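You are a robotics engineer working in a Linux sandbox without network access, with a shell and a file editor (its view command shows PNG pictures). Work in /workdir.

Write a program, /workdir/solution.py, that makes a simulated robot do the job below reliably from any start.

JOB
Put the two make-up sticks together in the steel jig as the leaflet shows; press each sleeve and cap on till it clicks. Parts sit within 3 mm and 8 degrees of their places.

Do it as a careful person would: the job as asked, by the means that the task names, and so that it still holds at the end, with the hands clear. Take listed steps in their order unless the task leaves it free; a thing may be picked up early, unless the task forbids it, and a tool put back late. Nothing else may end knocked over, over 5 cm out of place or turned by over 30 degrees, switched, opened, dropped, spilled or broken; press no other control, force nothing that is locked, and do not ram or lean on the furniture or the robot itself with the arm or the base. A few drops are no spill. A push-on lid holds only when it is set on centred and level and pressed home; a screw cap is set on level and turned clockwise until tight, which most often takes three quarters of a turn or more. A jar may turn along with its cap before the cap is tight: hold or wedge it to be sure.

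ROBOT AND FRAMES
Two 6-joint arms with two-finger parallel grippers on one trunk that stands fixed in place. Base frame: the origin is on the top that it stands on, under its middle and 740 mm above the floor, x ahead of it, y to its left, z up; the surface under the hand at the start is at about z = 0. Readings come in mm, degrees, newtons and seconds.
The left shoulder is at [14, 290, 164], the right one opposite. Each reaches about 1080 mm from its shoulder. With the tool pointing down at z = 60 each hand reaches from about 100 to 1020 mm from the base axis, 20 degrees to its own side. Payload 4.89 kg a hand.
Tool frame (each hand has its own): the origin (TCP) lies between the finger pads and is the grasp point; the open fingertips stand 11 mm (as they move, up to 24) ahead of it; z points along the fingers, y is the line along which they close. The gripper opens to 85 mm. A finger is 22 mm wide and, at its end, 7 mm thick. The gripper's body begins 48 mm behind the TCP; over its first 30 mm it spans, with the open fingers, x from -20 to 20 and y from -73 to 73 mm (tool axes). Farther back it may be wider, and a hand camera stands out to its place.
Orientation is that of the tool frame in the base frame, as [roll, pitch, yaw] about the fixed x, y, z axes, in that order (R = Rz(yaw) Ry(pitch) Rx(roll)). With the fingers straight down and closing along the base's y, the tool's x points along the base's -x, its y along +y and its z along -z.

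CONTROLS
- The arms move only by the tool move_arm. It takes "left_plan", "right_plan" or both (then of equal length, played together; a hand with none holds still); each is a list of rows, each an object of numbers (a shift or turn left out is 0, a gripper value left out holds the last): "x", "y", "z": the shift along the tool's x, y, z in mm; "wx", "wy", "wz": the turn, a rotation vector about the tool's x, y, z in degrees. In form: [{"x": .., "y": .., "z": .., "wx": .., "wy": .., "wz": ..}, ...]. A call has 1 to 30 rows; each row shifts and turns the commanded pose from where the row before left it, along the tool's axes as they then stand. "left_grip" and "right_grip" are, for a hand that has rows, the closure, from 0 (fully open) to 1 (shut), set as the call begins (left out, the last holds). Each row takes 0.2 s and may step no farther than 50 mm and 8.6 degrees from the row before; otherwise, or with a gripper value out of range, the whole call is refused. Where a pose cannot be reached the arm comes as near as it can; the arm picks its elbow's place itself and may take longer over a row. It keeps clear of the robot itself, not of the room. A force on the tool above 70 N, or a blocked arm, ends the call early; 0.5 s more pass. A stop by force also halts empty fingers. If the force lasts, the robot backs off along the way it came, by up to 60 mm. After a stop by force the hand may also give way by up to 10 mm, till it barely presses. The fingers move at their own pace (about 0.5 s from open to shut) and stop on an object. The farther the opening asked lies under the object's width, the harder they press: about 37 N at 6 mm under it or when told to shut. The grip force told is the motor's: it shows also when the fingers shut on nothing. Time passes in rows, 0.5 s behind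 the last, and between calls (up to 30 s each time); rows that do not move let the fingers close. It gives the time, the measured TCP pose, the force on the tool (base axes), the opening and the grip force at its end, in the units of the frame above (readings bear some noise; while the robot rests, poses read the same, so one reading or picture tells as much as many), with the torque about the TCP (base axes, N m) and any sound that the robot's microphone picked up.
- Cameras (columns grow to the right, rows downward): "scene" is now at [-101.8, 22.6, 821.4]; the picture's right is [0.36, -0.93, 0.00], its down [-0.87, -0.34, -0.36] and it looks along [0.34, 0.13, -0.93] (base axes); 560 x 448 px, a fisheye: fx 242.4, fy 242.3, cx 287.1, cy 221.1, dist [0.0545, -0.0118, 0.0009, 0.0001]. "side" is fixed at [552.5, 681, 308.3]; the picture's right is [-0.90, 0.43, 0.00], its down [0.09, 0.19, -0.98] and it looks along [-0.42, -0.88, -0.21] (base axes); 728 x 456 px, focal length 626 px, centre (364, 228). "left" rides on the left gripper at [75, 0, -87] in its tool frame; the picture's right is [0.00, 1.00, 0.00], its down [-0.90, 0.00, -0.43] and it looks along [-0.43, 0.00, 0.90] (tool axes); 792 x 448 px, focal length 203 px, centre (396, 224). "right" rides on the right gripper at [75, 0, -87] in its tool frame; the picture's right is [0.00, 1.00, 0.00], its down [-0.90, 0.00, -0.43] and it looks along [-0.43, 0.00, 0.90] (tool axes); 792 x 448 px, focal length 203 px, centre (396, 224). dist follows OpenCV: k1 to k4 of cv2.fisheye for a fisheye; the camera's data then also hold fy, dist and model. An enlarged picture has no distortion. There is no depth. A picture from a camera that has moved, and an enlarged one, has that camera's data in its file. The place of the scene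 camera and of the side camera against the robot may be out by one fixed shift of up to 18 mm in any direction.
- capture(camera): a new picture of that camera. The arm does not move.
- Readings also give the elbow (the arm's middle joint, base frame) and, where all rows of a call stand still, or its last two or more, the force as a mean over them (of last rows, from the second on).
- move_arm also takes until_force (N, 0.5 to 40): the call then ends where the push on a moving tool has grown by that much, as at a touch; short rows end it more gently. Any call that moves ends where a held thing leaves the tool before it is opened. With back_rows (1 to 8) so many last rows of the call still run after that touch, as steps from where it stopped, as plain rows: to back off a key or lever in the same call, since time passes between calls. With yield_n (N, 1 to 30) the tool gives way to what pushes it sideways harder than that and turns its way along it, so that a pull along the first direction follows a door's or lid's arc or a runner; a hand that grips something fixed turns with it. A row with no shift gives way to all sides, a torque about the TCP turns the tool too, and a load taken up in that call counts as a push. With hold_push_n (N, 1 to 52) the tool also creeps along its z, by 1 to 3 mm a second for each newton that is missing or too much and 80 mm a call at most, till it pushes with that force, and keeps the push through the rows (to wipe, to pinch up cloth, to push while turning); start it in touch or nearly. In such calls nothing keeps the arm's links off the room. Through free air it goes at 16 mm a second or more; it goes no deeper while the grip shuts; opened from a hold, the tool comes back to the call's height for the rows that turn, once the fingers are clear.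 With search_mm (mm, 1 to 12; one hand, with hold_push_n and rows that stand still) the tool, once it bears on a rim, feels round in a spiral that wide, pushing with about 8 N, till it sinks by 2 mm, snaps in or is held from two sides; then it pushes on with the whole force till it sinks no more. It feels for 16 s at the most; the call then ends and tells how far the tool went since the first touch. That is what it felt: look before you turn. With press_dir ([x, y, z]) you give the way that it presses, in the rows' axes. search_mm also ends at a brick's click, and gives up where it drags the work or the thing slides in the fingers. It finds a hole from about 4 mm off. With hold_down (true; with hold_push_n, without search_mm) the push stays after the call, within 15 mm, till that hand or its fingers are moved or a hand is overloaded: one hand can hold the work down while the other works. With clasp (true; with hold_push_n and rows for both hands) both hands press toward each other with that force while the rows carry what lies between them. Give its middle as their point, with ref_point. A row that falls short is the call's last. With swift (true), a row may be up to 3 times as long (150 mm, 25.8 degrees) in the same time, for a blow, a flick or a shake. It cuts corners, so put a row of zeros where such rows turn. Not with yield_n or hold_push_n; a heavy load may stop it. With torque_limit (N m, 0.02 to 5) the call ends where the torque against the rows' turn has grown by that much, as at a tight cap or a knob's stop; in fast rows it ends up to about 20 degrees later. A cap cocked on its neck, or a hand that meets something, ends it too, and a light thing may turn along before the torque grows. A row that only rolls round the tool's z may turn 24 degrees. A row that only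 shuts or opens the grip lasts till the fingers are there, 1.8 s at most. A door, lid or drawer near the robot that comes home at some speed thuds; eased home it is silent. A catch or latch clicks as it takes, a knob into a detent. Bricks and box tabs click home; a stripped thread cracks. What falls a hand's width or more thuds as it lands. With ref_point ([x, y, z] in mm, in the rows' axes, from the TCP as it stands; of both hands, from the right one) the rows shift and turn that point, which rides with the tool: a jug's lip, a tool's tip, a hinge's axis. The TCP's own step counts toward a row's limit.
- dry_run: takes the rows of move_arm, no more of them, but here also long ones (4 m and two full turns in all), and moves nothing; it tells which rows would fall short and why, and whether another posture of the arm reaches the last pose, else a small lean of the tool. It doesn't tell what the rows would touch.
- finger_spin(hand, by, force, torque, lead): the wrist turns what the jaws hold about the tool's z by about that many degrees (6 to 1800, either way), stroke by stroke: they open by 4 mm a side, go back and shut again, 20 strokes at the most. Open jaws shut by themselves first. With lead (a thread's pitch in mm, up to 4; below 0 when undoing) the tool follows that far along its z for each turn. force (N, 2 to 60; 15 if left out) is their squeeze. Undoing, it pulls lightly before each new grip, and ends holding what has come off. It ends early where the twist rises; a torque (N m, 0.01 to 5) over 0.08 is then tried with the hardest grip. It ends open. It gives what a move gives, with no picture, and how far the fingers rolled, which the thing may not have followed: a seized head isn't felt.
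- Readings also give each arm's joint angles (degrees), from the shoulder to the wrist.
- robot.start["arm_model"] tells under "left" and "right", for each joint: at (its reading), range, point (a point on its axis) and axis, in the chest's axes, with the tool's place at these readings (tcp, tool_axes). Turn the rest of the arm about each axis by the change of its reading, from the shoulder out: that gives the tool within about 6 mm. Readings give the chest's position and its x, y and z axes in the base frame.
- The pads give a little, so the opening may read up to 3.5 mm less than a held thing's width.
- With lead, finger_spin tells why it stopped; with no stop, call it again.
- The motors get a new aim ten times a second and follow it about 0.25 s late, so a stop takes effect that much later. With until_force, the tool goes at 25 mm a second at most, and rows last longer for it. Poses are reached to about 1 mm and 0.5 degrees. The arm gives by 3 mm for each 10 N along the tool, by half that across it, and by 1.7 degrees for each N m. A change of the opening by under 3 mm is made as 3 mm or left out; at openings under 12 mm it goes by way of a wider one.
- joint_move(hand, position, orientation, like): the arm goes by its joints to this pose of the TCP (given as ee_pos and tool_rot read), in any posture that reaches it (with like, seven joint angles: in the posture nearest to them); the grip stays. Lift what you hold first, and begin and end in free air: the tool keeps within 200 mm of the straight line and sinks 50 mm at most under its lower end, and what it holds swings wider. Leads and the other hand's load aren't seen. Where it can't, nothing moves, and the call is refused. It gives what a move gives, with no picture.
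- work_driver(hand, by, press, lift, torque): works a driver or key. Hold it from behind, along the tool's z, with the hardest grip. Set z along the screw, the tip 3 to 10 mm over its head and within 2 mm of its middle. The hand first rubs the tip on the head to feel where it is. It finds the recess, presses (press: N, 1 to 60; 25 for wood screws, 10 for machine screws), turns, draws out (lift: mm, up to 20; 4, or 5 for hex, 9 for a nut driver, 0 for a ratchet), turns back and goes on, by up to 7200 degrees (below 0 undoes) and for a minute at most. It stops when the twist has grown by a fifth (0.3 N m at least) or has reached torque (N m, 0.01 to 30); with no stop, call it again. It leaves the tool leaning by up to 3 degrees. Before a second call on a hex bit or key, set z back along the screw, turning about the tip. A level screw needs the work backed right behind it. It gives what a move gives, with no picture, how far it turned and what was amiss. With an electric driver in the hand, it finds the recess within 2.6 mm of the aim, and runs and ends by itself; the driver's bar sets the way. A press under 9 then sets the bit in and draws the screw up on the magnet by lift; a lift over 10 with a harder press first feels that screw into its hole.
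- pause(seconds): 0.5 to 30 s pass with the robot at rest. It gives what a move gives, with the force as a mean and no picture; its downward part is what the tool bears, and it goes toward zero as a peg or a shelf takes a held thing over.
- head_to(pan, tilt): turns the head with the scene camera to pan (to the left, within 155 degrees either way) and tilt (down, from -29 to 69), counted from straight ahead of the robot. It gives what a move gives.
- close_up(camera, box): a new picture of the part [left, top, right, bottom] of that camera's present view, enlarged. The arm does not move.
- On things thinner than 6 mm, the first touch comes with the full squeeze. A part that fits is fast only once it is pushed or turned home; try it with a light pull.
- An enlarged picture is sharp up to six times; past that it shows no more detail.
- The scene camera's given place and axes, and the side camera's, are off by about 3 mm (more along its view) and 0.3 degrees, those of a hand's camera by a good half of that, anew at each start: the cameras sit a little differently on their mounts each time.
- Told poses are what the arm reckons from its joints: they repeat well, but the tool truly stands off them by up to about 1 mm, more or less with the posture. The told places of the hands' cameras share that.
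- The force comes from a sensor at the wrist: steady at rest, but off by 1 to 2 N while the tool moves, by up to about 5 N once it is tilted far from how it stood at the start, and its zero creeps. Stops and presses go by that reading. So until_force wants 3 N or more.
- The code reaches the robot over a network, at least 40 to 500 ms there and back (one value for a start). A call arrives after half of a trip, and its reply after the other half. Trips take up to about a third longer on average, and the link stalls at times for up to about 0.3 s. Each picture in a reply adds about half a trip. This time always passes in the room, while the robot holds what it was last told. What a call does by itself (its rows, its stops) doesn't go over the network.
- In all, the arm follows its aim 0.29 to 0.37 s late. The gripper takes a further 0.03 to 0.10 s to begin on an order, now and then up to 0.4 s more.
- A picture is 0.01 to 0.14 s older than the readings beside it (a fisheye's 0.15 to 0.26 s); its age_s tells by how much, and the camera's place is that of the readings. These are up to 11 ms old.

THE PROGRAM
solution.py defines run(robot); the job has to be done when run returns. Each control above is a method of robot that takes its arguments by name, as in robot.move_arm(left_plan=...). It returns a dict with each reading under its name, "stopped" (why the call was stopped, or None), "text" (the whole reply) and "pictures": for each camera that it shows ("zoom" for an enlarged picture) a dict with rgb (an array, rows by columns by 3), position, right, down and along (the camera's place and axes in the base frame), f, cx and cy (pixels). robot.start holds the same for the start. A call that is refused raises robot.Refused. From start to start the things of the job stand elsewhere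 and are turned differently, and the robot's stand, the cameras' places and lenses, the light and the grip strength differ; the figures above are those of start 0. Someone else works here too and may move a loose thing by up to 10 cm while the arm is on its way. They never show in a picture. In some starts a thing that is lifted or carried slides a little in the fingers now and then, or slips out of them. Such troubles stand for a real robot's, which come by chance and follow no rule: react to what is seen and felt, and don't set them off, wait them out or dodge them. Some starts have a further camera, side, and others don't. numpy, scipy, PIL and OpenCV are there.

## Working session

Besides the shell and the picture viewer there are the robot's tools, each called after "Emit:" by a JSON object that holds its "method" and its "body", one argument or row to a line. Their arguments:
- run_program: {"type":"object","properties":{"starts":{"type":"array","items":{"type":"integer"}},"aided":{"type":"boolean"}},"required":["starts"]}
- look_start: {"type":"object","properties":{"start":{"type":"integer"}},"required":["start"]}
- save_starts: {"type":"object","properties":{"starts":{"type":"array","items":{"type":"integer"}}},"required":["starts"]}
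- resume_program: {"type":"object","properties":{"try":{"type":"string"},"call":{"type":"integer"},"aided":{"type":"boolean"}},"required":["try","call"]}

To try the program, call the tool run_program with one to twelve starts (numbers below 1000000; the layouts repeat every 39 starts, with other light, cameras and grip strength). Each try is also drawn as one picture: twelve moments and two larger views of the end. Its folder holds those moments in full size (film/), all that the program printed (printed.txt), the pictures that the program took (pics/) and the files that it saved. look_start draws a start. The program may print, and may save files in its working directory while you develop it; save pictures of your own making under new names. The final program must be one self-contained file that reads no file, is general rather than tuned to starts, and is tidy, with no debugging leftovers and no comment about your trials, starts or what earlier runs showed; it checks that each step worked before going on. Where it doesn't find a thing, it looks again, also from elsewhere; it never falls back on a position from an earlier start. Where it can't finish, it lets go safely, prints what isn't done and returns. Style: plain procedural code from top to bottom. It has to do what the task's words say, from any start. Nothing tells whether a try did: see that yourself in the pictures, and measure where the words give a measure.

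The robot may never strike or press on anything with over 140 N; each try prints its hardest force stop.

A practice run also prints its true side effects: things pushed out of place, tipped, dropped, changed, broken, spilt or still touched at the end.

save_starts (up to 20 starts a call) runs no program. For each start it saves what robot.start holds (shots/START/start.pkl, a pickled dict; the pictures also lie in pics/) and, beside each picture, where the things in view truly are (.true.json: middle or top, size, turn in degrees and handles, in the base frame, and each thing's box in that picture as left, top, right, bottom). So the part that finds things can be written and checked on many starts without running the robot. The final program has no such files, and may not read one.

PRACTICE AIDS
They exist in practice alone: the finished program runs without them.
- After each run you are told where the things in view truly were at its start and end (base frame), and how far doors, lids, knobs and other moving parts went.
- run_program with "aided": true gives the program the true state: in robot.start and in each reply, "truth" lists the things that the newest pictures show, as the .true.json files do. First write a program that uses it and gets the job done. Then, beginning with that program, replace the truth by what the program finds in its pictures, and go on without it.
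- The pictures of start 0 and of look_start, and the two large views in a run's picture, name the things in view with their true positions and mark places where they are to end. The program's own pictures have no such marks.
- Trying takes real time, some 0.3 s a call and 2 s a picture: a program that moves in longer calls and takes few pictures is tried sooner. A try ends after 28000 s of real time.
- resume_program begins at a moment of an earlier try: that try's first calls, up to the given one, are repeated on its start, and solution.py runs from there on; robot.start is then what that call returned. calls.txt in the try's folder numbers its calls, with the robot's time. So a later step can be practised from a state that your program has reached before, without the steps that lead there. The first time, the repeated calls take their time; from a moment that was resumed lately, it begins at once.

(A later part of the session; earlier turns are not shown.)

View /workdir/runs/003_start0/pics/001_zoom.png

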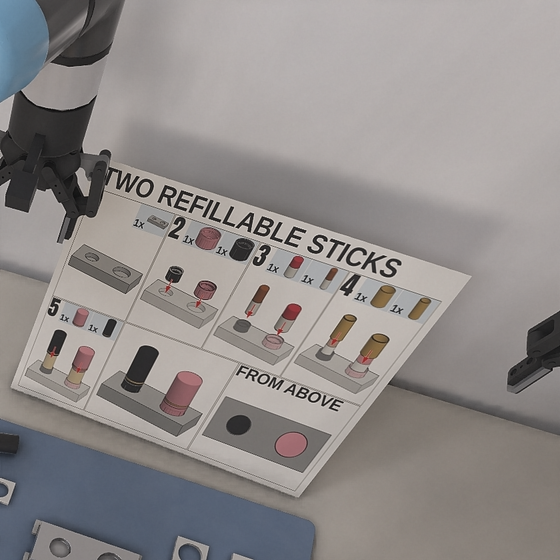

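View /workdir/runs/003_start0/pics/002_zoom.png

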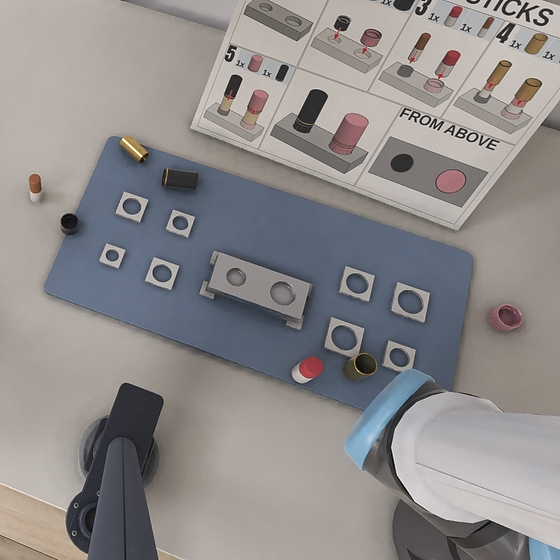

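View /workdir/runs/003_start0/pics/004_right.png

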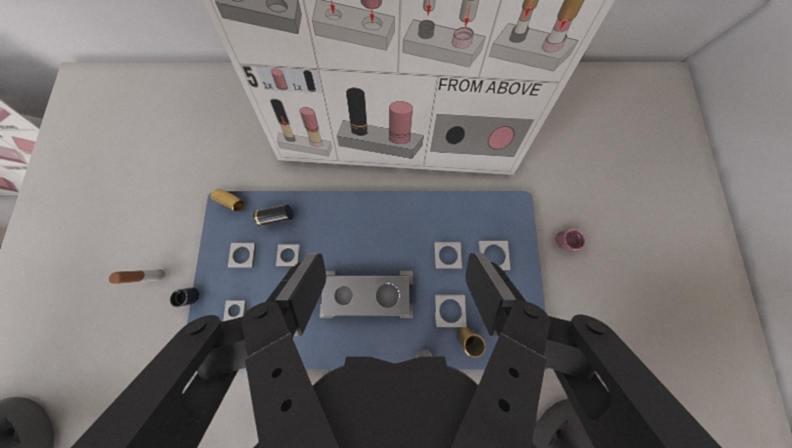

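View /workdir/runs/003_start0/film.png

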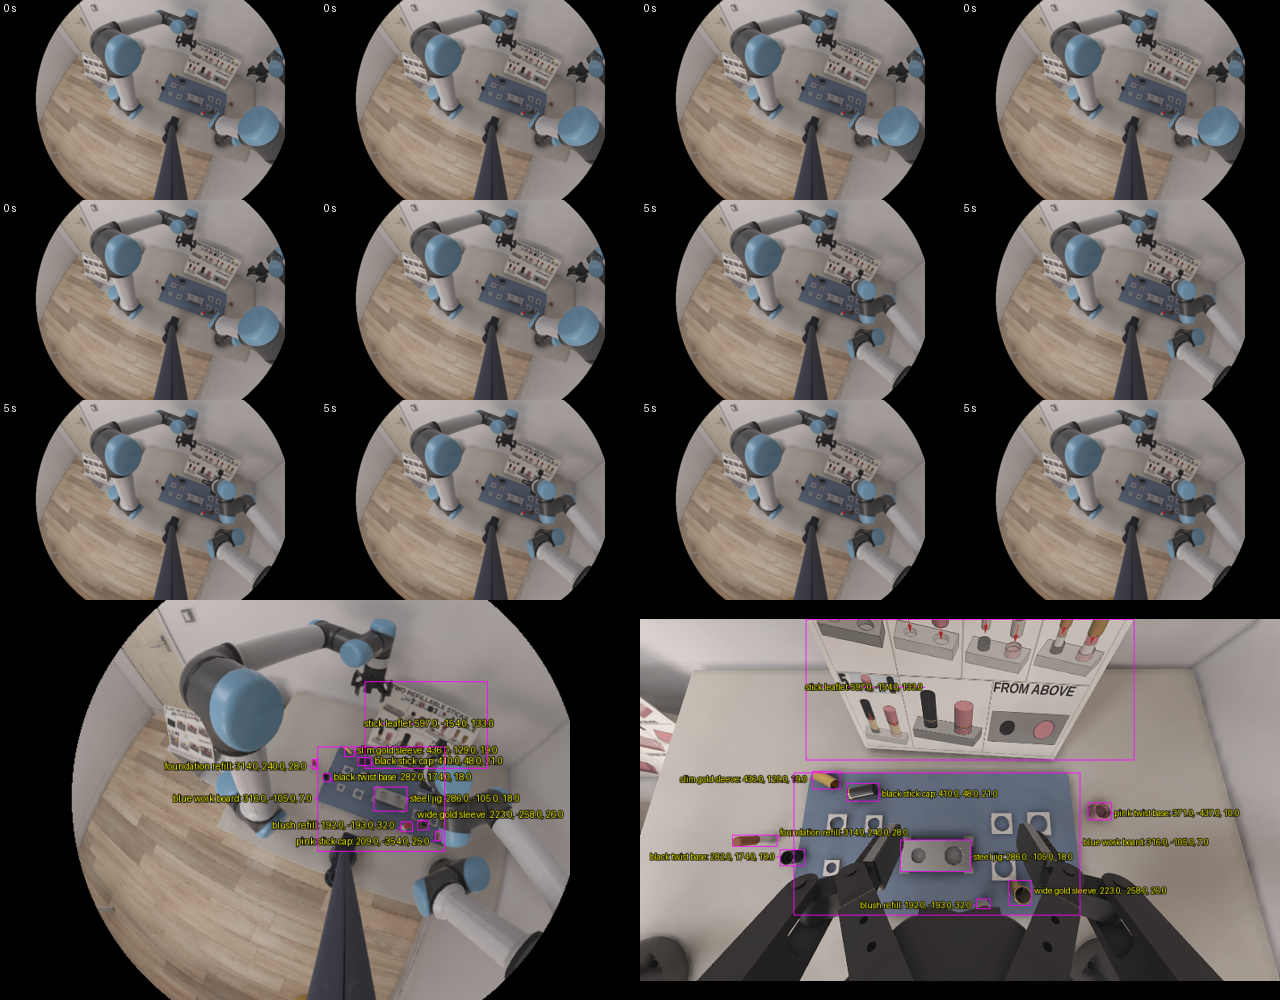

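```bash
cd /workdir; cat > solution.py <<'E'
import numpy as np, pickle
from scipy.spatial.transform import Rotation as Rot
from PIL import Image
def run(robot):
    s=robot.start
    r=robot.joint_move(hand="left",position=[400,300,330],orientation=[180,0,180])
    r=robot.joint_move(hand="right",position=[400,-150,200],orientation=[180,-80,0])
    print(r["text"])
    r=robot.capture(camera="right")
    for b in ([220,20,400,200],[390,20,570,200],[250,130,560,290]):
        r=robot.close_up(camera="right", box=b)
        print(r["text"])
    for b in ([200,320,300,430],[370,360,430,456],[270,235,360,300],[170,240,220,280],[260,270,350,335]):
        r=robot.close_up(camera="side", box=b)
        print(r["text"])
E
```

```text
(no output)
```

Emit:
{"method": "run_program", "body": {
  "starts": [0]
}}

```text
start 0: the program ran to its end; ended at 8 s after 11 calls; force stops 0; side effects: none; picture: runs/004_start0/film.png
truly, at the start (base frame, mm): black twist base middle [282.0, 174.0, 18.0], turned 121.0 degrees; foundation refill middle [314.0, 240.0, 28.0], turned -88.0 degrees; pink twist base middle [371.0, -437.0, 10.0], turned -48.0 degrees; blush refill middle [192.0, -193.0, 32.0], turned 95.0 degrees; slim gold sleeve middle [436.0, 129.0, 19.0], turned 160.0 degrees; black stick cap middle [410.0, 48.0, 21.0], turned 116.0 degrees; wide gold sleeve middle [223.0, -258.0, 26.0], turned -112.0 degrees; pink stick cap middle [209.0, -354.0, 25.0], turned -117.0 degrees; stick leaflet middle [597.0, -154.0, 133.0], turned -94.0 degrees; blue work board middle [316.0, -105.0, 7.0], turned -90.0 degrees; steel jig middle [286.0, -105.0, 18.0], turned -90.0 degrees
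truly, at the end (base frame, mm): black twist base middle [282.0, 174.0, 18.0], turned 121.0 degrees; foundation refill middle [314.0, 240.0, 28.0], turned -88.0 degrees; pink twist base middle [371.0, -437.0, 10.0], turned -48.0 degrees; blush refill middle [192.0, -193.0, 32.0], turned 95.0 degrees; slim gold sleeve middle [436.0, 129.0, 19.0], turned 160.0 degrees; black stick cap middle [410.0, 48.0, 21.0], turned 116.0 degrees; wide gold sleeve middle [223.0, -258.0, 26.0], turned -112.0 degrees; pink stick cap middle [209.0, -354.0, 25.0], turned -117.0 degrees; blue work board middle [316.0, -105.0, 7.0], turned -90.0 degrees; steel jig middle [286.0, -105.0, 18.0], turned -90.0 degrees; stick leaflet middle [597.0, -154.0, 133.0], turned -94.0 degrees
time: 6.8
left_ee_pos: [400.2, 299.8, 330.3]
left_tool_rot: [180.0, 0.0, 180.0]
left_ft_force: [0.2, -0.2, -0.2]
left_ft_torque: [0.05, 0.0, 0.02]
left_width: 85.1
left_gripper_force: 0.1
left_joint angles: [-2.4, -21.6, 0.0, 109.7, 88.0, 90.0, -2.4]
left_elbow: [-96.2, 405.9, 559.1]
right_ee_pos: [400.2, -150.0, 199.8]
right_tool_rot: [-178.9, -79.8, -0.9]
right_ft_force: [0.6, -1.2, 2.1]
right_ft_torque: [0.03, 0.22, 0.19]
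right_width: 85.1
right_gripper_force: 0.1
right_joint angles: [41.5, -3.4, 0.0, 132.7, 25.9, -130.5, 9.0]
right_elbow: [36.1, -431.0, 588.1]
chest position: [0.1, 0.1, 164.1]
chest axes: [[1.0, 0.0, 0.0], [0.0, 1.0, 0.0], [0.0, 0.0, 1.0]]
head pan, tilt: [21.3, 68.8]
2.49 times; it has an f, cx and cy of its own
2.49 times; it has an f, cx and cy of its own
2.56 times; it has an f, cx and cy of its own
4.15 times; it has an f, cx and cy of its own
4.75 times; it has an f, cx and cy of its own
7.02 times; it has an f, cx and cy of its own
11.40 times; it has an f, cx and cy of its own
7.02 times; it has an f, cx and cy of its own
```

```bash
cd /workdir; cat > mont.py <<'E'
import sys
from PIL import Image, ImageDraw
def mont(fs,out,cols=3,w=None,label=True):
    ims=[Image.open(f).convert('RGB') if isinstance(f,str) else Image.fromarray(f) for f in fs]
    if w: ims=[i.resize((w,int(i.height*w/i.width)),Image.LANCZOS) for i in ims]
    W=max(i.width for i in ims);H=max(i.height for i in ims)
    rows=(len(ims)+cols-1)//cols
    M=Image.new('RGB',(W*cols,H*rows))
    for k,i in enumerate(ims):
        if label and isinstance(fs[k],str): ImageDraw.Draw(i).text((2,2),'/'.join(fs[k].split('/')[-3:]).replace('/pics',''),fill=(255,255,0))
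        M.paste(i,((k%cols)*W,(k//cols)*H))
    M.save(out)
if __name__=='__main__':
    mont(sys.argv[4:],sys.argv[1],int(sys.argv[2]),int(sys.argv[3]) or None)
E
ls runs/004_start0/pics; d=runs/004_start0/pics; python3 mont.py /tmp/a.png 2 0 $d/003_right.png $d/004_zoom.png $d/005_zoom.png $d/006_zoom.png;  python3 mont.py /tmp/b.png 3 500 $d/007_zoom.png $d/008_zoom.png $d/009_zoom.png $d/010_zoom.png $d/011_zoom.png
```

```text
000_left.json
000_left.png
000_right.json
000_right.png
000_scene.json
000_scene.png
000_side.json
000_side.png
004_right.json
004_right.png
005_zoom.json
005_zoom.png
006_zoom.json
006_zoom.png
007_zoom.json
007_zoom.png
008_zoom.json
008_zoom.png
009_zoom.json
009_zoom.png
010_zoom.json
010_zoom.png
011_zoom.json
011_zoom.png
012_zoom.json
012_zoom.pngTraceback (most recent call last):
  File "/workdir/mont.py", line 14, in <module>
    mont(sys.argv[4:],sys.argv[1],int(sys.argv[2]),int(sys.argv[3]) or None)
    ~~~~^^^^^^^^^^^^^^^^^^^^^^^^^^^^^^^^^^^^^^^^^^^^^^^^^^^^^^^^^^^^^^^^^^^^
  File "/workdir/mont.py", line 4, in mont
    ims=[Image.open(f).convert('RGB') if isinstance(f,str) else Image.fromarray(f) for f in fs]
         ~~~~~~~~~~^^^
    fp = builtins.open(filename, "rb")
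FileNotFoundError: [Errno 2] No such file or directory: 'runs/004_start0/pics/003_right.png'
```

View /tmp/a.png

```text
The path /tmp/a.png does not exist. Please provide a valid path.
```

View /tmp/b.png

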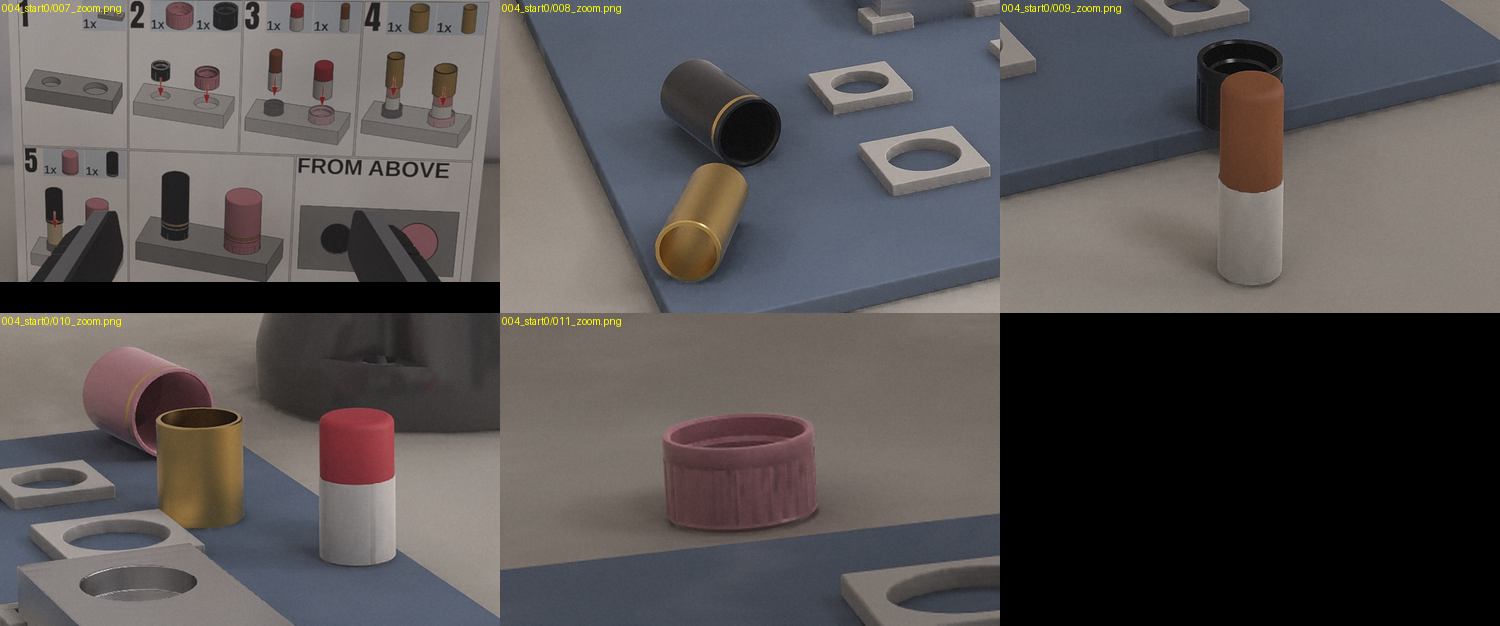

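```bash
cd /workdir; d=runs/004_start0/pics; python3 mont.py /tmp/a.png 2 0 $d/005_zoom.png $d/006_zoom.png $d/007_zoom.png $d/012_zoom.png
```

```text
(no output)
```

View /tmp/a.png

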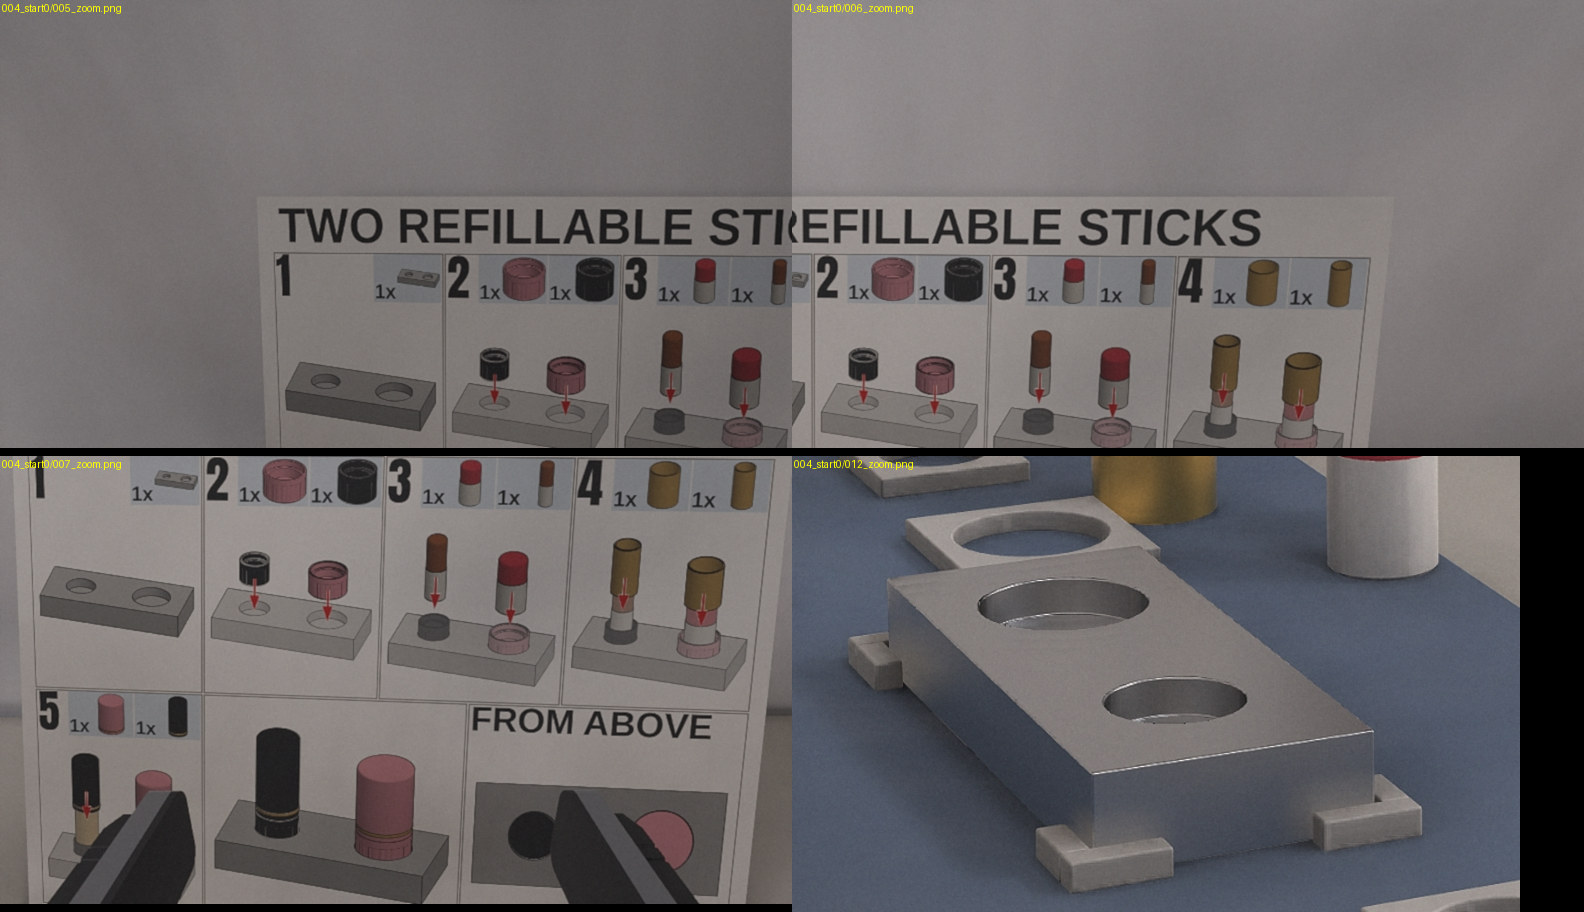

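```bash
cd /workdir; python3 mont.py /tmp/a.png 4 480 $(for s in 1 2 3 4 8 12 14 16 19 20 22 27 30 33 36 38; do echo shots/$s/pics/000_side.png; done)
```

```text
(no output)
```

View /tmp/a.png

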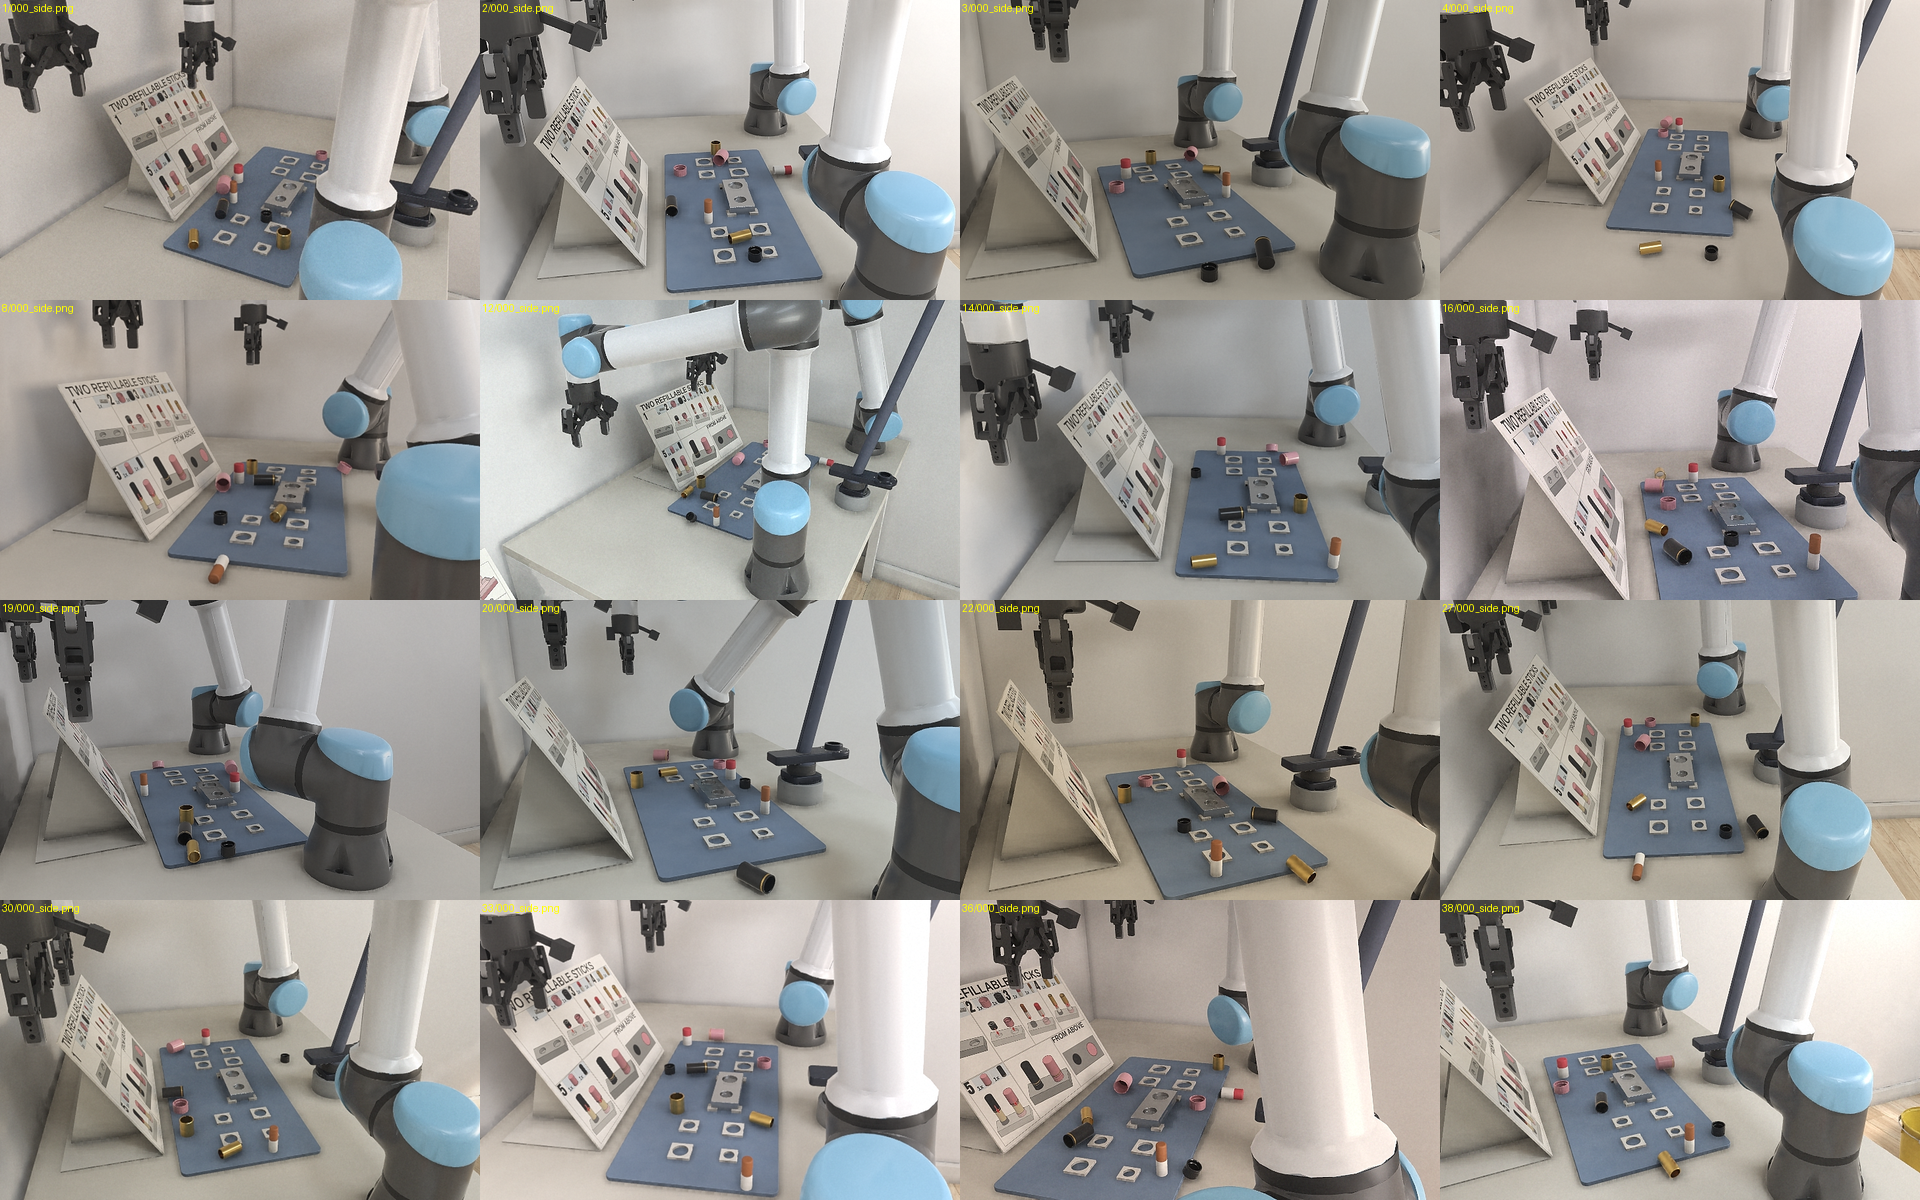

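```bash
cd /workdir
cat > lib.py <<'E'
import numpy as np
from scipy.spatial.transform import Rotation as Rot
np.set_printoptions(precision=2, suppress=True, linewidth=200)
class S: pass
def pose(r,h): return np.array(r[h+"_ee_pos"],float), Rot.from_euler("xyz",r[h+"_tool_rot"],degrees=True).as_matrix()
def unit(v): v=np.array(v,float); return v/np.linalg.norm(v)
def down(yaw):
    return Rot.from_euler("xyz",[180,0,yaw],degrees=True).as_matrix()
def frame(z,x):
    z=unit(z); y=unit(np.cross(z,x)); return np.column_stack([np.cross(y,z),y,z])
def rows_to(p0,R0,p1,R1,step=40,turn=7.5):
    rv=Rot.from_matrix(R0.T@R1).as_rotvec()
    n=max(1,int(np.ceil(max(np.linalg.norm(p1-p0)/step,np.degrees(np.linalg.norm(rv))/turn))))
    rows=[];R=R0
    for i in range(n):
        d=R.T@(p1-p0)/n; w=np.degrees(rv/n)
        rows.append(dict(zip(("x","y","z","wx","wy","wz"),map(float,(*d,*w)))))
        R=R@Rot.from_rotvec(rv/n).as_matrix()
    return rows
def call(name,**k):
    S.r=getattr(S.robot,name)(**k); return S.r
def mv(h,rows,grip=None,**k):
    if grip is not None: k[h+"_grip"]=grip
    S.last=call("move_arm",**{h+"_plan":rows},**k); return S.last
def go(h,p,R=None,step=40,grip=None,**k):
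    p0,R0=pose(S.last,h)
    if R is None:R=R0
    rows=rows_to(p0,R0,np.array(p,float),R,step)
    for i in range(0,len(rows),30):
        r=mv(h,rows[i:i+30],grip,**k)
        if r["stopped"]: break
    return r
def show(tag,h,r=None):
    r=r or S.last
    extra=[l for l in r["text"].split("\n") if not l.startswith(("left_","right_","chest","head","time","left joints","right joints"))]
    print(tag,"t",r["time"],r[h+"_ee_pos"],r[h+"_tool_rot"],"F",r[h+"_ft_force"],"T",r[h+"_ft_torque"],"w",r[h+"_width"],r[h+"_gripper_force"],r["stopped"],extra)
def truth(r): return {t["name"]:t for t in (r["truth"]["things"] if isinstance(r["truth"],dict) else r["truth"])}
E
cat > exp.py <<'E'
def run(robot):
    S.robot=robot; S.last=robot.start
    print(robot.start["truth"] if "truth" in robot.start else None)
    h="right"
    go("left",[400,450,330])
    go(h,[400,-120,250],down(180))
    go(h,[400,-130,60],down(180)); show("hover",h)
    for g in (0,0.2,0.4,0.5,0.6,0.7,0.8,0.9,1.0):
        mv(h,[{}],g); show("grip %.1f"%g,h)
        go(h,[400,-130,38],down(180))
        go(h,[400,-130,10],down(180),step=1.5,until_force=4); show("  touch",h)
        S.last=call("pause",seconds=0.5); show("  rest",h)
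        go(h,[400,-130,45],down(180)); show("  up",h)
    mv(h,[{"z":0}]*3,hold_push_n=20); show("push20",h)
    mv(h,[{"z":0}]*3,hold_push_n=45); show("push45",h)
    mv(h,[{"z":-10}]); show("-10",h)
    mv(h,[{"z":-10}]); show("-10",h)
E
cat lib.py exp.py > solution.py
```

```text
(no output)
```

Emit:
{"method": "run_program", "body": {
  "starts": [0],
  "aided": true
}}

```text
start 0: the program ran to its end; ended at 68 s after 52 calls; force stops 0; side effects: none; picture: runs/005_start0/film.png
truly, at the start (base frame, mm): black twist base middle [282.0, 174.0, 18.0], turned 121.0 degrees; foundation refill middle [314.0, 240.0, 28.0], turned -88.0 degrees; pink twist base middle [371.0, -437.0, 10.0], turned -48.0 degrees; blush refill middle [192.0, -193.0, 32.0], turned 95.0 degrees; slim gold sleeve middle [436.0, 129.0, 19.0], turned 160.0 degrees; black stick cap middle [410.0, 48.0, 21.0], turned 116.0 degrees; wide gold sleeve middle [223.0, -258.0, 26.0], turned -112.0 degrees; pink stick cap middle [209.0, -354.0, 25.0], turned -117.0 degrees; stick leaflet middle [597.0, -154.0, 133.0], turned -94.0 degrees; blue work board middle [316.0, -105.0, 7.0], turned -90.0 degrees; steel jig middle [286.0, -105.0, 18.0], turned -90.0 degrees
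truly, at the end (base frame, mm): black twist base middle [282.0, 174.0, 18.0], turned 121.0 degrees; foundation refill middle [314.0, 240.0, 28.0], turned -88.0 degrees; pink twist base middle [371.0, -437.0, 10.0], turned -48.0 degrees; blush refill middle [192.0, -193.0, 32.0], turned 95.0 degrees; slim gold sleeve middle [436.0, 129.0, 19.0], turned 153.0 degrees; black stick cap middle [410.0, 48.0, 21.0], turned -167.0 degrees; wide gold sleeve middle [223.0, -258.0, 26.0], turned -112.0 degrees; pink stick cap middle [209.0, -354.0, 25.0], turned -171.0 degrees; blue work board middle [316.0, -105.0, 7.0], turned -90.0 degrees; steel jig middle [286.0, -105.0, 18.0], turned -90.0 degrees; stick leaflet middle [597.0, -154.0, 133.0], turned -94.0 degrees
d pose now lies on the row's line, as far along as the tool got ["stopped in row 6 (right hand): the force on the tool changed by as much as was asked; the commanded pose now lies on the row's line, as far along as the tool got"]
  rest t 50.4 [400.0, -130.2, 32.7] [-179.7, -0.1, 180.0] F [0.1, -0.6, 0.5] T [0.08, 0.03, 0.01] w 17.2 0.1 None []
  up t 51.3 [399.6, -130.7, 45.1] [179.6, 0.2, -180.0] F [0.5, -0.5, -0.6] T [0.06, 0.07, -0.01] w 17.2 0.2 None []
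grip 0.9 t 52.6 [399.7, -130.7, 45.2] [179.7, 0.2, -180.0] F [0.5, -0.5, -1.0] T [0.07, 0.06, 0.0] w 8.4 0.0 None []
  touch t 55.2 [400.6, -128.9, 32.6] [-179.7, -0.1, -180.0] F [-0.1, -0.5, 0.5] T [0.07, 0.0, 0.01] w 8.4 0.1 stopped in row 6 (right hand): the force on the tool changed by as much as was asked; the commanded pose now lies on the row's line, as far along as the tool got ["stopped in row 6 (right hand): the force on the tool changed by as much as was asked; the commanded pose now lies on the row's line, as far along as the tool got"]
  rest t 56.3 [400.6, -128.9, 32.6] [-179.7, -0.1, -180.0] F [0.2, 0.0, 0.5] T [-0.01, 0.02, 0.01] w 8.4 0.2 None []
  up t 57.2 [399.1, -130.8, 45.2] [179.6, 0.2, -180.0] F [0.3, -0.4, -0.5] T [0.06, 0.03, -0.01] w 8.4 0.0 None []
grip 1.0 t 58.3 [399.2, -130.8, 45.2] [179.6, 0.2, -180.0] F [0.6, -0.3, -0.2] T [0.06, 0.07, 0.0] w 0.0 29.9 None []
  touch t 61.1 [400.2, -130.3, 32.5] [-179.7, 0.0, 180.0] F [0.2, 0.2, 0.4] T [-0.01, 0.01, 0.0] w 0.0 30.2 stopped in row 6 (right hand): the force on the tool changed by as much as was asked; the commanded pose now lies on the row's line, as far along as the tool got ["stopped in row 6 (right hand): the force on the tool changed by as much as was asked; the commanded pose now lies on the row's line, as far along as the tool got"]
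  rest t 62.1 [400.2, -130.3, 32.5] [-179.7, 0.0, 180.0] F [0.6, 0.1, 0.3] T [0.0, 0.07, -0.01] w 0.0 29.5 None []
  up t 63.0 [400.1, -129.3, 44.9] [179.8, -0.2, -180.0] F [0.7, -0.3, -0.9] T [0.04, 0.1, -0.01] w 0.0 29.9 None []
push20 t 64.4 [400.6, -129.4, 32.3] [179.8, 0.0, -180.0] F [-3.2, -2.1, 15.7] T [0.02, 0.06, 0.01] w 0.0 27.3 None []
push45 t 65.7 [400.6, -129.4, 32.3] [179.9, 0.0, -180.0] F [-11.1, -5.8, 45.6] T [-0.1, 0.25, -0.02] w 0.0 26.5 None []
-10 t 66.6 [400.6, -129.4, 32.3] [179.9, 0.1, -180.0] F [-0.8, -1.5, 17.3] T [0.03, 0.2, 0.03] w 0.0 26.7 None []
-10 t 67.5 [399.9, -129.5, 36.0] [179.9, 0.0, -180.0] F [0.2, -0.8, -0.6] T [0.12, 0.02, 0.0] w 0.0 29.6 None []
```

```bash
cd /workdir; sed -e 's/stopped in row.*/STOP/' runs/005_start0/printed.txt | cut -c1-170 | tail -n +1 | head -34
```

```text
[{'name': 'black twist base', 'centre': [282.0, 174.0, 18.0], 'size': [26.0, 26.0, 20.0], 'yaw': 121.0, 'tilt': 0, 'foot_top_z': [8.0, 28.0]}, {'name': 'foundation refill
hover t 7.0 [399.8, -129.4, 59.5] [180.0, 0.0, -180.0] F [0.3, -0.3, 0.6] T [0.05, 0.02, 0.01] w 85.1 0.1 None []
grip 0.0 t 8.0 [399.9, -129.3, 59.7] [180.0, 0.1, -180.0] F [0.3, -0.4, 0.3] T [0.06, 0.04, 0.0] w 85.1 0.0 None []
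  touch t 12.5 [399.4, -129.6, 19.3] [179.9, -0.4, -180.0] F [-0.2, -0.2, 1.2] T [0.05, -0.01, -0.01] w 85.1 0.2 STOP
  rest t 13.6 [399.4, -129.6, 19.3] [179.8, -0.4, -180.0] F [0.0, 0.2, 0.8] T [0.02, 0.0, 0.0] w 85.1 0.2 None []
  up t 14.5 [400.4, -130.5, 45.0] [-179.9, 0.3, 180.0] F [0.5, -0.2, 0.0] T [0.02, 0.06, 0.0] w 85.1 0.0 None []
grip 0.2 t 15.6 [400.4, -130.5, 45.0] [-179.9, 0.2, 180.0] F [0.5, -0.3, -0.3] T [0.04, 0.06, -0.01] w 68.0 0.1 None []
  touch t 19.3 [399.5, -129.9, 25.2] [-180.0, -0.3, 180.0] F [0.0, 0.1, 0.9] T [-0.01, 0.0, 0.02] w 68.0 0.1 STOP
  rest t 20.3 [399.5, -129.9, 25.2] [-180.0, -0.3, 180.0] F [0.1, -0.1, 0.6] T [0.02, 0.02, 0.01] w 68.0 0.1 None []
  up t 21.2 [400.4, -129.3, 45.0] [179.8, 0.2, -180.0] F [0.2, -0.1, -0.8] T [0.0, 0.03, 0.0] w 68.0 0.0 None []
grip 0.4 t 22.4 [400.4, -129.2, 45.0] [-179.8, 0.4, 180.0] F [0.0, -0.1, -0.2] T [0.02, 0.0, 0.0] w 51.3 0.1 None []
  touch t 25.5 [399.9, -130.9, 29.1] [180.0, -0.2, -180.0] F [0.5, 0.4, 0.8] T [-0.05, 0.01, 0.03] w 51.3 0.1 STOP
  rest t 26.6 [399.9, -130.9, 29.2] [180.0, -0.2, -180.0] F [0.4, 0.1, 0.4] T [-0.01, 0.03, 0.02] w 51.3 0.1 None []
  up t 27.5 [400.0, -129.8, 45.3] [179.9, -0.1, -180.0] F [-0.1, -0.2, -0.2] T [0.03, -0.01, 0.0] w 51.3 0.0 None []
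grip 0.5 t 28.6 [400.0, -129.9, 45.3] [179.9, -0.1, -180.0] F [0.0, -0.3, -0.7] T [0.04, -0.01, 0.0] w 42.0 0.0 None []
  touch t 31.6 [400.0, -130.0, 30.4] [179.9, 0.0, -180.0] F [1.1, -0.3, 0.7] T [0.06, 0.12, 0.01] w 42.0 0.0 STOP
  rest t 32.6 [400.0, -130.0, 30.4] [179.9, 0.0, -180.0] F [0.6, -0.6, 0.5] T [0.1, 0.06, 0.02] w 42.0 0.0 None []
  up t 33.7 [399.8, -129.7, 45.1] [-179.8, 0.2, 180.0] F [0.2, -0.2, -0.5] T [0.03, 0.01, -0.01] w 42.0 0.0 None []
grip 0.6 t 34.8 [400.0, -129.7, 45.0] [-179.8, 0.2, 180.0] F [0.3, -0.3, -0.6] T [0.05, 0.05, -0.02] w 34.1 0.0 None []
  touch t 37.7 [400.0, -129.9, 31.5] [179.7, 0.0, 180.0] F [0.0, 0.0, 0.7] T [-0.01, -0.03, 0.01] w 34.3 0.6 STOP
  rest t 38.7 [400.0, -129.9, 31.5] [179.7, 0.0, 180.0] F [0.2, 0.0, 0.3] T [-0.03, 0.06, 0.0] w 34.3 0.2 None []
  up t 39.7 [399.9, -129.9, 44.9] [-179.8, 0.2, -180.0] F [0.3, -0.5, -0.1] T [0.08, 0.04, -0.01] w 34.1 0.0 None []
grip 0.7 t 40.8 [399.9, -129.8, 44.9] [-179.8, 0.2, -180.0] F [-0.1, -0.1, 0.0] T [0.01, -0.02, 0.0] w 25.3 0.0 None []
  touch t 43.5 [400.2, -130.5, 32.5] [-180.0, -0.3, 180.0] F [0.0, -0.5, 0.7] T [0.08, 0.0, 0.0] w 25.3 0.0 STOP
  rest t 44.6 [400.2, -130.5, 32.5] [-180.0, -0.3, 180.0] F [0.2, -0.5, 0.6] T [0.08, 0.02, -0.01] w 25.3 0.1 None []
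  up t 45.5 [399.8, -129.8, 45.2] [179.8, 0.2, 180.0] F [0.5, 0.2, -0.8] T [-0.01, 0.05, -0.01] w 25.3 0.0 None []
grip 0.8 t 46.6 [399.8, -129.8, 45.2] [179.8, 0.2, 180.0] F [0.2, 0.3, -1.0] T [-0.03, 0.02, -0.01] w 17.2 0.1 None []
  touch t 49.3 [400.0, -130.3, 32.7] [-179.7, -0.1, 180.0] F [0.0, -0.3, 0.9] T [0.04, 0.01, 0.01] w 17.2 0.2 STOP
  rest t 50.4 [400.0, -130.2, 32.7] [-179.7, -0.1, 180.0] F [0.1, -0.6, 0.5] T [0.08, 0.03, 0.01] w 17.2 0.1 None []
  up t 51.3 [399.6, -130.7, 45.1] [179.6, 0.2, -180.0] F [0.5, -0.5, -0.6] T [0.06, 0.07, -0.01] w 17.2 0.2 None []
grip 0.9 t 52.6 [399.7, -130.7, 45.2] [179.7, 0.2, -180.0] F [0.5, -0.5, -1.0] T [0.07, 0.06, 0.0] w 8.4 0.0 None []
  touch t 55.2 [400.6, -128.9, 32.6] [-179.7, -0.1, -180.0] F [-0.1, -0.5, 0.5] T [0.07, 0.0, 0.01] w 8.4 0.1 STOP
  rest t 56.3 [400.6, -128.9, 32.6] [-179.7, -0.1, -180.0] F [0.2, 0.0, 0.5] T [-0.01, 0.02, 0.01] w 8.4 0.2 None []
  up t 57.2 [399.1, -130.8, 45.2] [179.6, 0.2, -180.0] F [0.3, -0.4, -0.5] T [0.06, 0.03, -0.01] w 8.4 0.0 None []
```

```bash
cd /workdir
cat >> lib.py <<'E'
def proj(c,P):
    d=np.asarray(P,float)-c["position"]
    z=d@c["along"]
    return np.stack([c["cx"]+c["f"]*(d@c["right"])/z, c["cy"]+c["f"]*(d@c["down"])/z],-1)
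def handcam(h):
    p,R=pose(S.last,h)
    return dict(position=p+R@[75,0,-87],right=R@[0,1,0],down=R@[-0.9031,0,-0.4294],along=R@[-0.4294,0,0.9031],f=S.robot.start["pictures"][h]["f"],cx=396,cy=224)
def zoom(h,P,half):
    c=handcam(h); u,v=proj(c,P); d=(np.array(P)-c["position"])@c["along"]; r=half*c["f"]/d
    b=[max(0,u-r),max(0,v-r),min(792,u+r),min(448,v+r)]
    return call("close_up",camera=h,box=[int(x) for x in b])["pictures"]["zoom"]
def show(tag,h,r=None):
    r=r or S.last
    extra=[l[:150] for l in r["text"].split("\n") if not l.startswith(("left_","right_","chest","head","time","left joints","right joints","stopped in row"))]
    print(tag,r[h+"_ee_pos"],r[h+"_tool_rot"],"F",r[h+"_ft_force"],"w",r[h+"_width"],r[h+"_gripper_force"],"STOP" if r["stopped"] else "",extra or "")
E
cat > exp.py <<'E'
def run(robot):
    S.robot=robot; S.last=robot.start
    h="right"
    go("left",[400,300,300])
    go(h,[330,-105,250],down(180))
    go(h,[320,-105,70],down(180)); show("hover",h)
    zoom(h,[286,-105,28],40)
    for d in ([0.5,0,0],[0,0.5,0],[-0.3,0,0],[0,-1,0],[2,0,0],[0,0,-3],[0,0,-5],[0,0,0],[0,0,0]):
        mv(h,[dict(x=d[0],y=d[1],z=d[2])]); show(str(d),h)
    go(h,[446,-437,100],down(180)); go(h,[446,-437,30],down(180))
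    zoom(h,[371,-437,10],25)
    go(h,[371,-437,35],down(180))
    zoom(h,[371,-437,10],25)
    go(h,[371,-437,100],down(180))
    go(h,[400,-105,200],down(180))
    go("left",[400,130,200],Rot.from_euler("x",-64.6,degrees=True).as_matrix()@down(90))
    show("left","left")
    zoom("left",[400,-105,330],190)
    mv(h,[{}],0.7)
    zoom("left",[400,-105,260],100)
    go(h,[400,-105,200],down(90))
    zoom("left",[400,-105,260],100)
    mv(h,[{}],0.0)
    zoom("left",[400,-105,260],100)
E
cat lib.py exp.py > solution.py
```

```text
(no output)
```

Emit:
{"method": "run_program", "body": {
  "starts": [0]
}}

```text
start 0: the program ran to its end; ended at 34 s after 28 calls; force stops 0; side effects: none; picture: runs/006_start0/film.png
truly, at the start (base frame, mm): black twist base middle [282.0, 174.0, 18.0], turned 121.0 degrees; foundation refill middle [314.0, 240.0, 28.0], turned -88.0 degrees; pink twist base middle [371.0, -437.0, 10.0], turned -48.0 degrees; blush refill middle [192.0, -193.0, 32.0], turned 95.0 degrees; slim gold sleeve middle [436.0, 129.0, 19.0], turned 160.0 degrees; black stick cap middle [410.0, 48.0, 21.0], turned 116.0 degrees; wide gold sleeve middle [223.0, -258.0, 26.0], turned -112.0 degrees; pink stick cap middle [209.0, -354.0, 25.0], turned -117.0 degrees; stick leaflet middle [597.0, -154.0, 133.0], turned -94.0 degrees; blue work board middle [316.0, -105.0, 7.0], turned -90.0 degrees; steel jig middle [286.0, -105.0, 18.0], turned -90.0 degrees
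truly, at the end (base frame, mm): black twist base middle [282.0, 174.0, 18.0], turned 121.0 degrees; foundation refill middle [314.0, 240.0, 28.0], turned -88.0 degrees; pink twist base middle [371.0, -437.0, 10.0], turned -48.0 degrees; blush refill middle [192.0, -193.0, 32.0], turned 95.0 degrees; slim gold sleeve middle [436.0, 129.0, 19.0], turned 160.0 degrees; black stick cap middle [410.0, 48.0, 21.0], turned 116.0 degrees; wide gold sleeve middle [223.0, -258.0, 26.0], turned -112.0 degrees; pink stick cap middle [209.0, -354.0, 25.0], turned -117.0 degrees; blue work board middle [316.0, -105.0, 7.0], turned -90.0 degrees; steel jig middle [286.0, -105.0, 18.0], turned -90.0 degrees; stick leaflet middle [597.0, -154.0, 133.0], turned -94.0 degrees
hover [320.0, -104.6, 69.6] [180.0, 0.0, 180.0] F [0.5, -0.4, 0.0] w 85.1 0.0  
[0.5, 0, 0] [320.1, -104.5, 69.8] [180.0, 0.1, 180.0] F [0.5, -0.5, -0.1] w 85.1 0.1  
[0, 0.5, 0] [320.1, -104.5, 69.8] [180.0, 0.1, 180.0] F [0.5, -0.6, -0.1] w 85.1 0.0  
[-0.3, 0, 0] [320.1, -104.5, 69.8] [180.0, 0.1, 180.0] F [0.4, -0.4, 0.3] w 85.1 0.0  
[0, -1, 0] [320.1, -104.5, 69.8] [180.0, 0.1, 180.0] F [0.3, -0.5, 0.0] w 85.1 0.0  
[2, 0, 0] [318.2, -105.3, 69.6] [180.0, 0.1, 180.0] F [0.5, -0.7, 0.1] w 85.1 0.1  
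[0, 0, -3] [318.3, -105.0, 72.8] [180.0, 0.1, 180.0] F [0.1, -1.0, -0.1] w 85.1 0.1  
[0, 0, -5] [318.2, -105.3, 77.9] [180.0, 0.1, 180.0] F [0.2, -0.7, -0.4] w 85.1 0.0  
[0, 0, 0] [318.3, -105.3, 77.9] [180.0, 0.1, 180.0] F [0.0, -0.5, -0.2] w 85.1 0.0  
[0, 0, 0] [318.3, -105.3, 77.9] [180.0, 0.1, 180.0] F [0.2, -0.5, -0.4] w 85.1 0.1  
left [400.7, 130.6, 199.5] [-179.9, 64.5, 90.1] F [4.2, -1.2, 2.7] w 85.1 0.1
```

```bash
cd /workdir; d=runs/006_start0/pics; ls $d/*zoom.png; python3 mont.py /tmp/a.png 2 0 $d/*zoom.png
```

```text
runs/006_start0/pics/005_zoom.png
runs/006_start0/pics/019_zoom.png
runs/006_start0/pics/021_zoom.png
runs/006_start0/pics/026_zoom.png
runs/006_start0/pics/029_zoom.png
runs/006_start0/pics/031_zoom.png
runs/006_start0/pics/033_zoom.png
```

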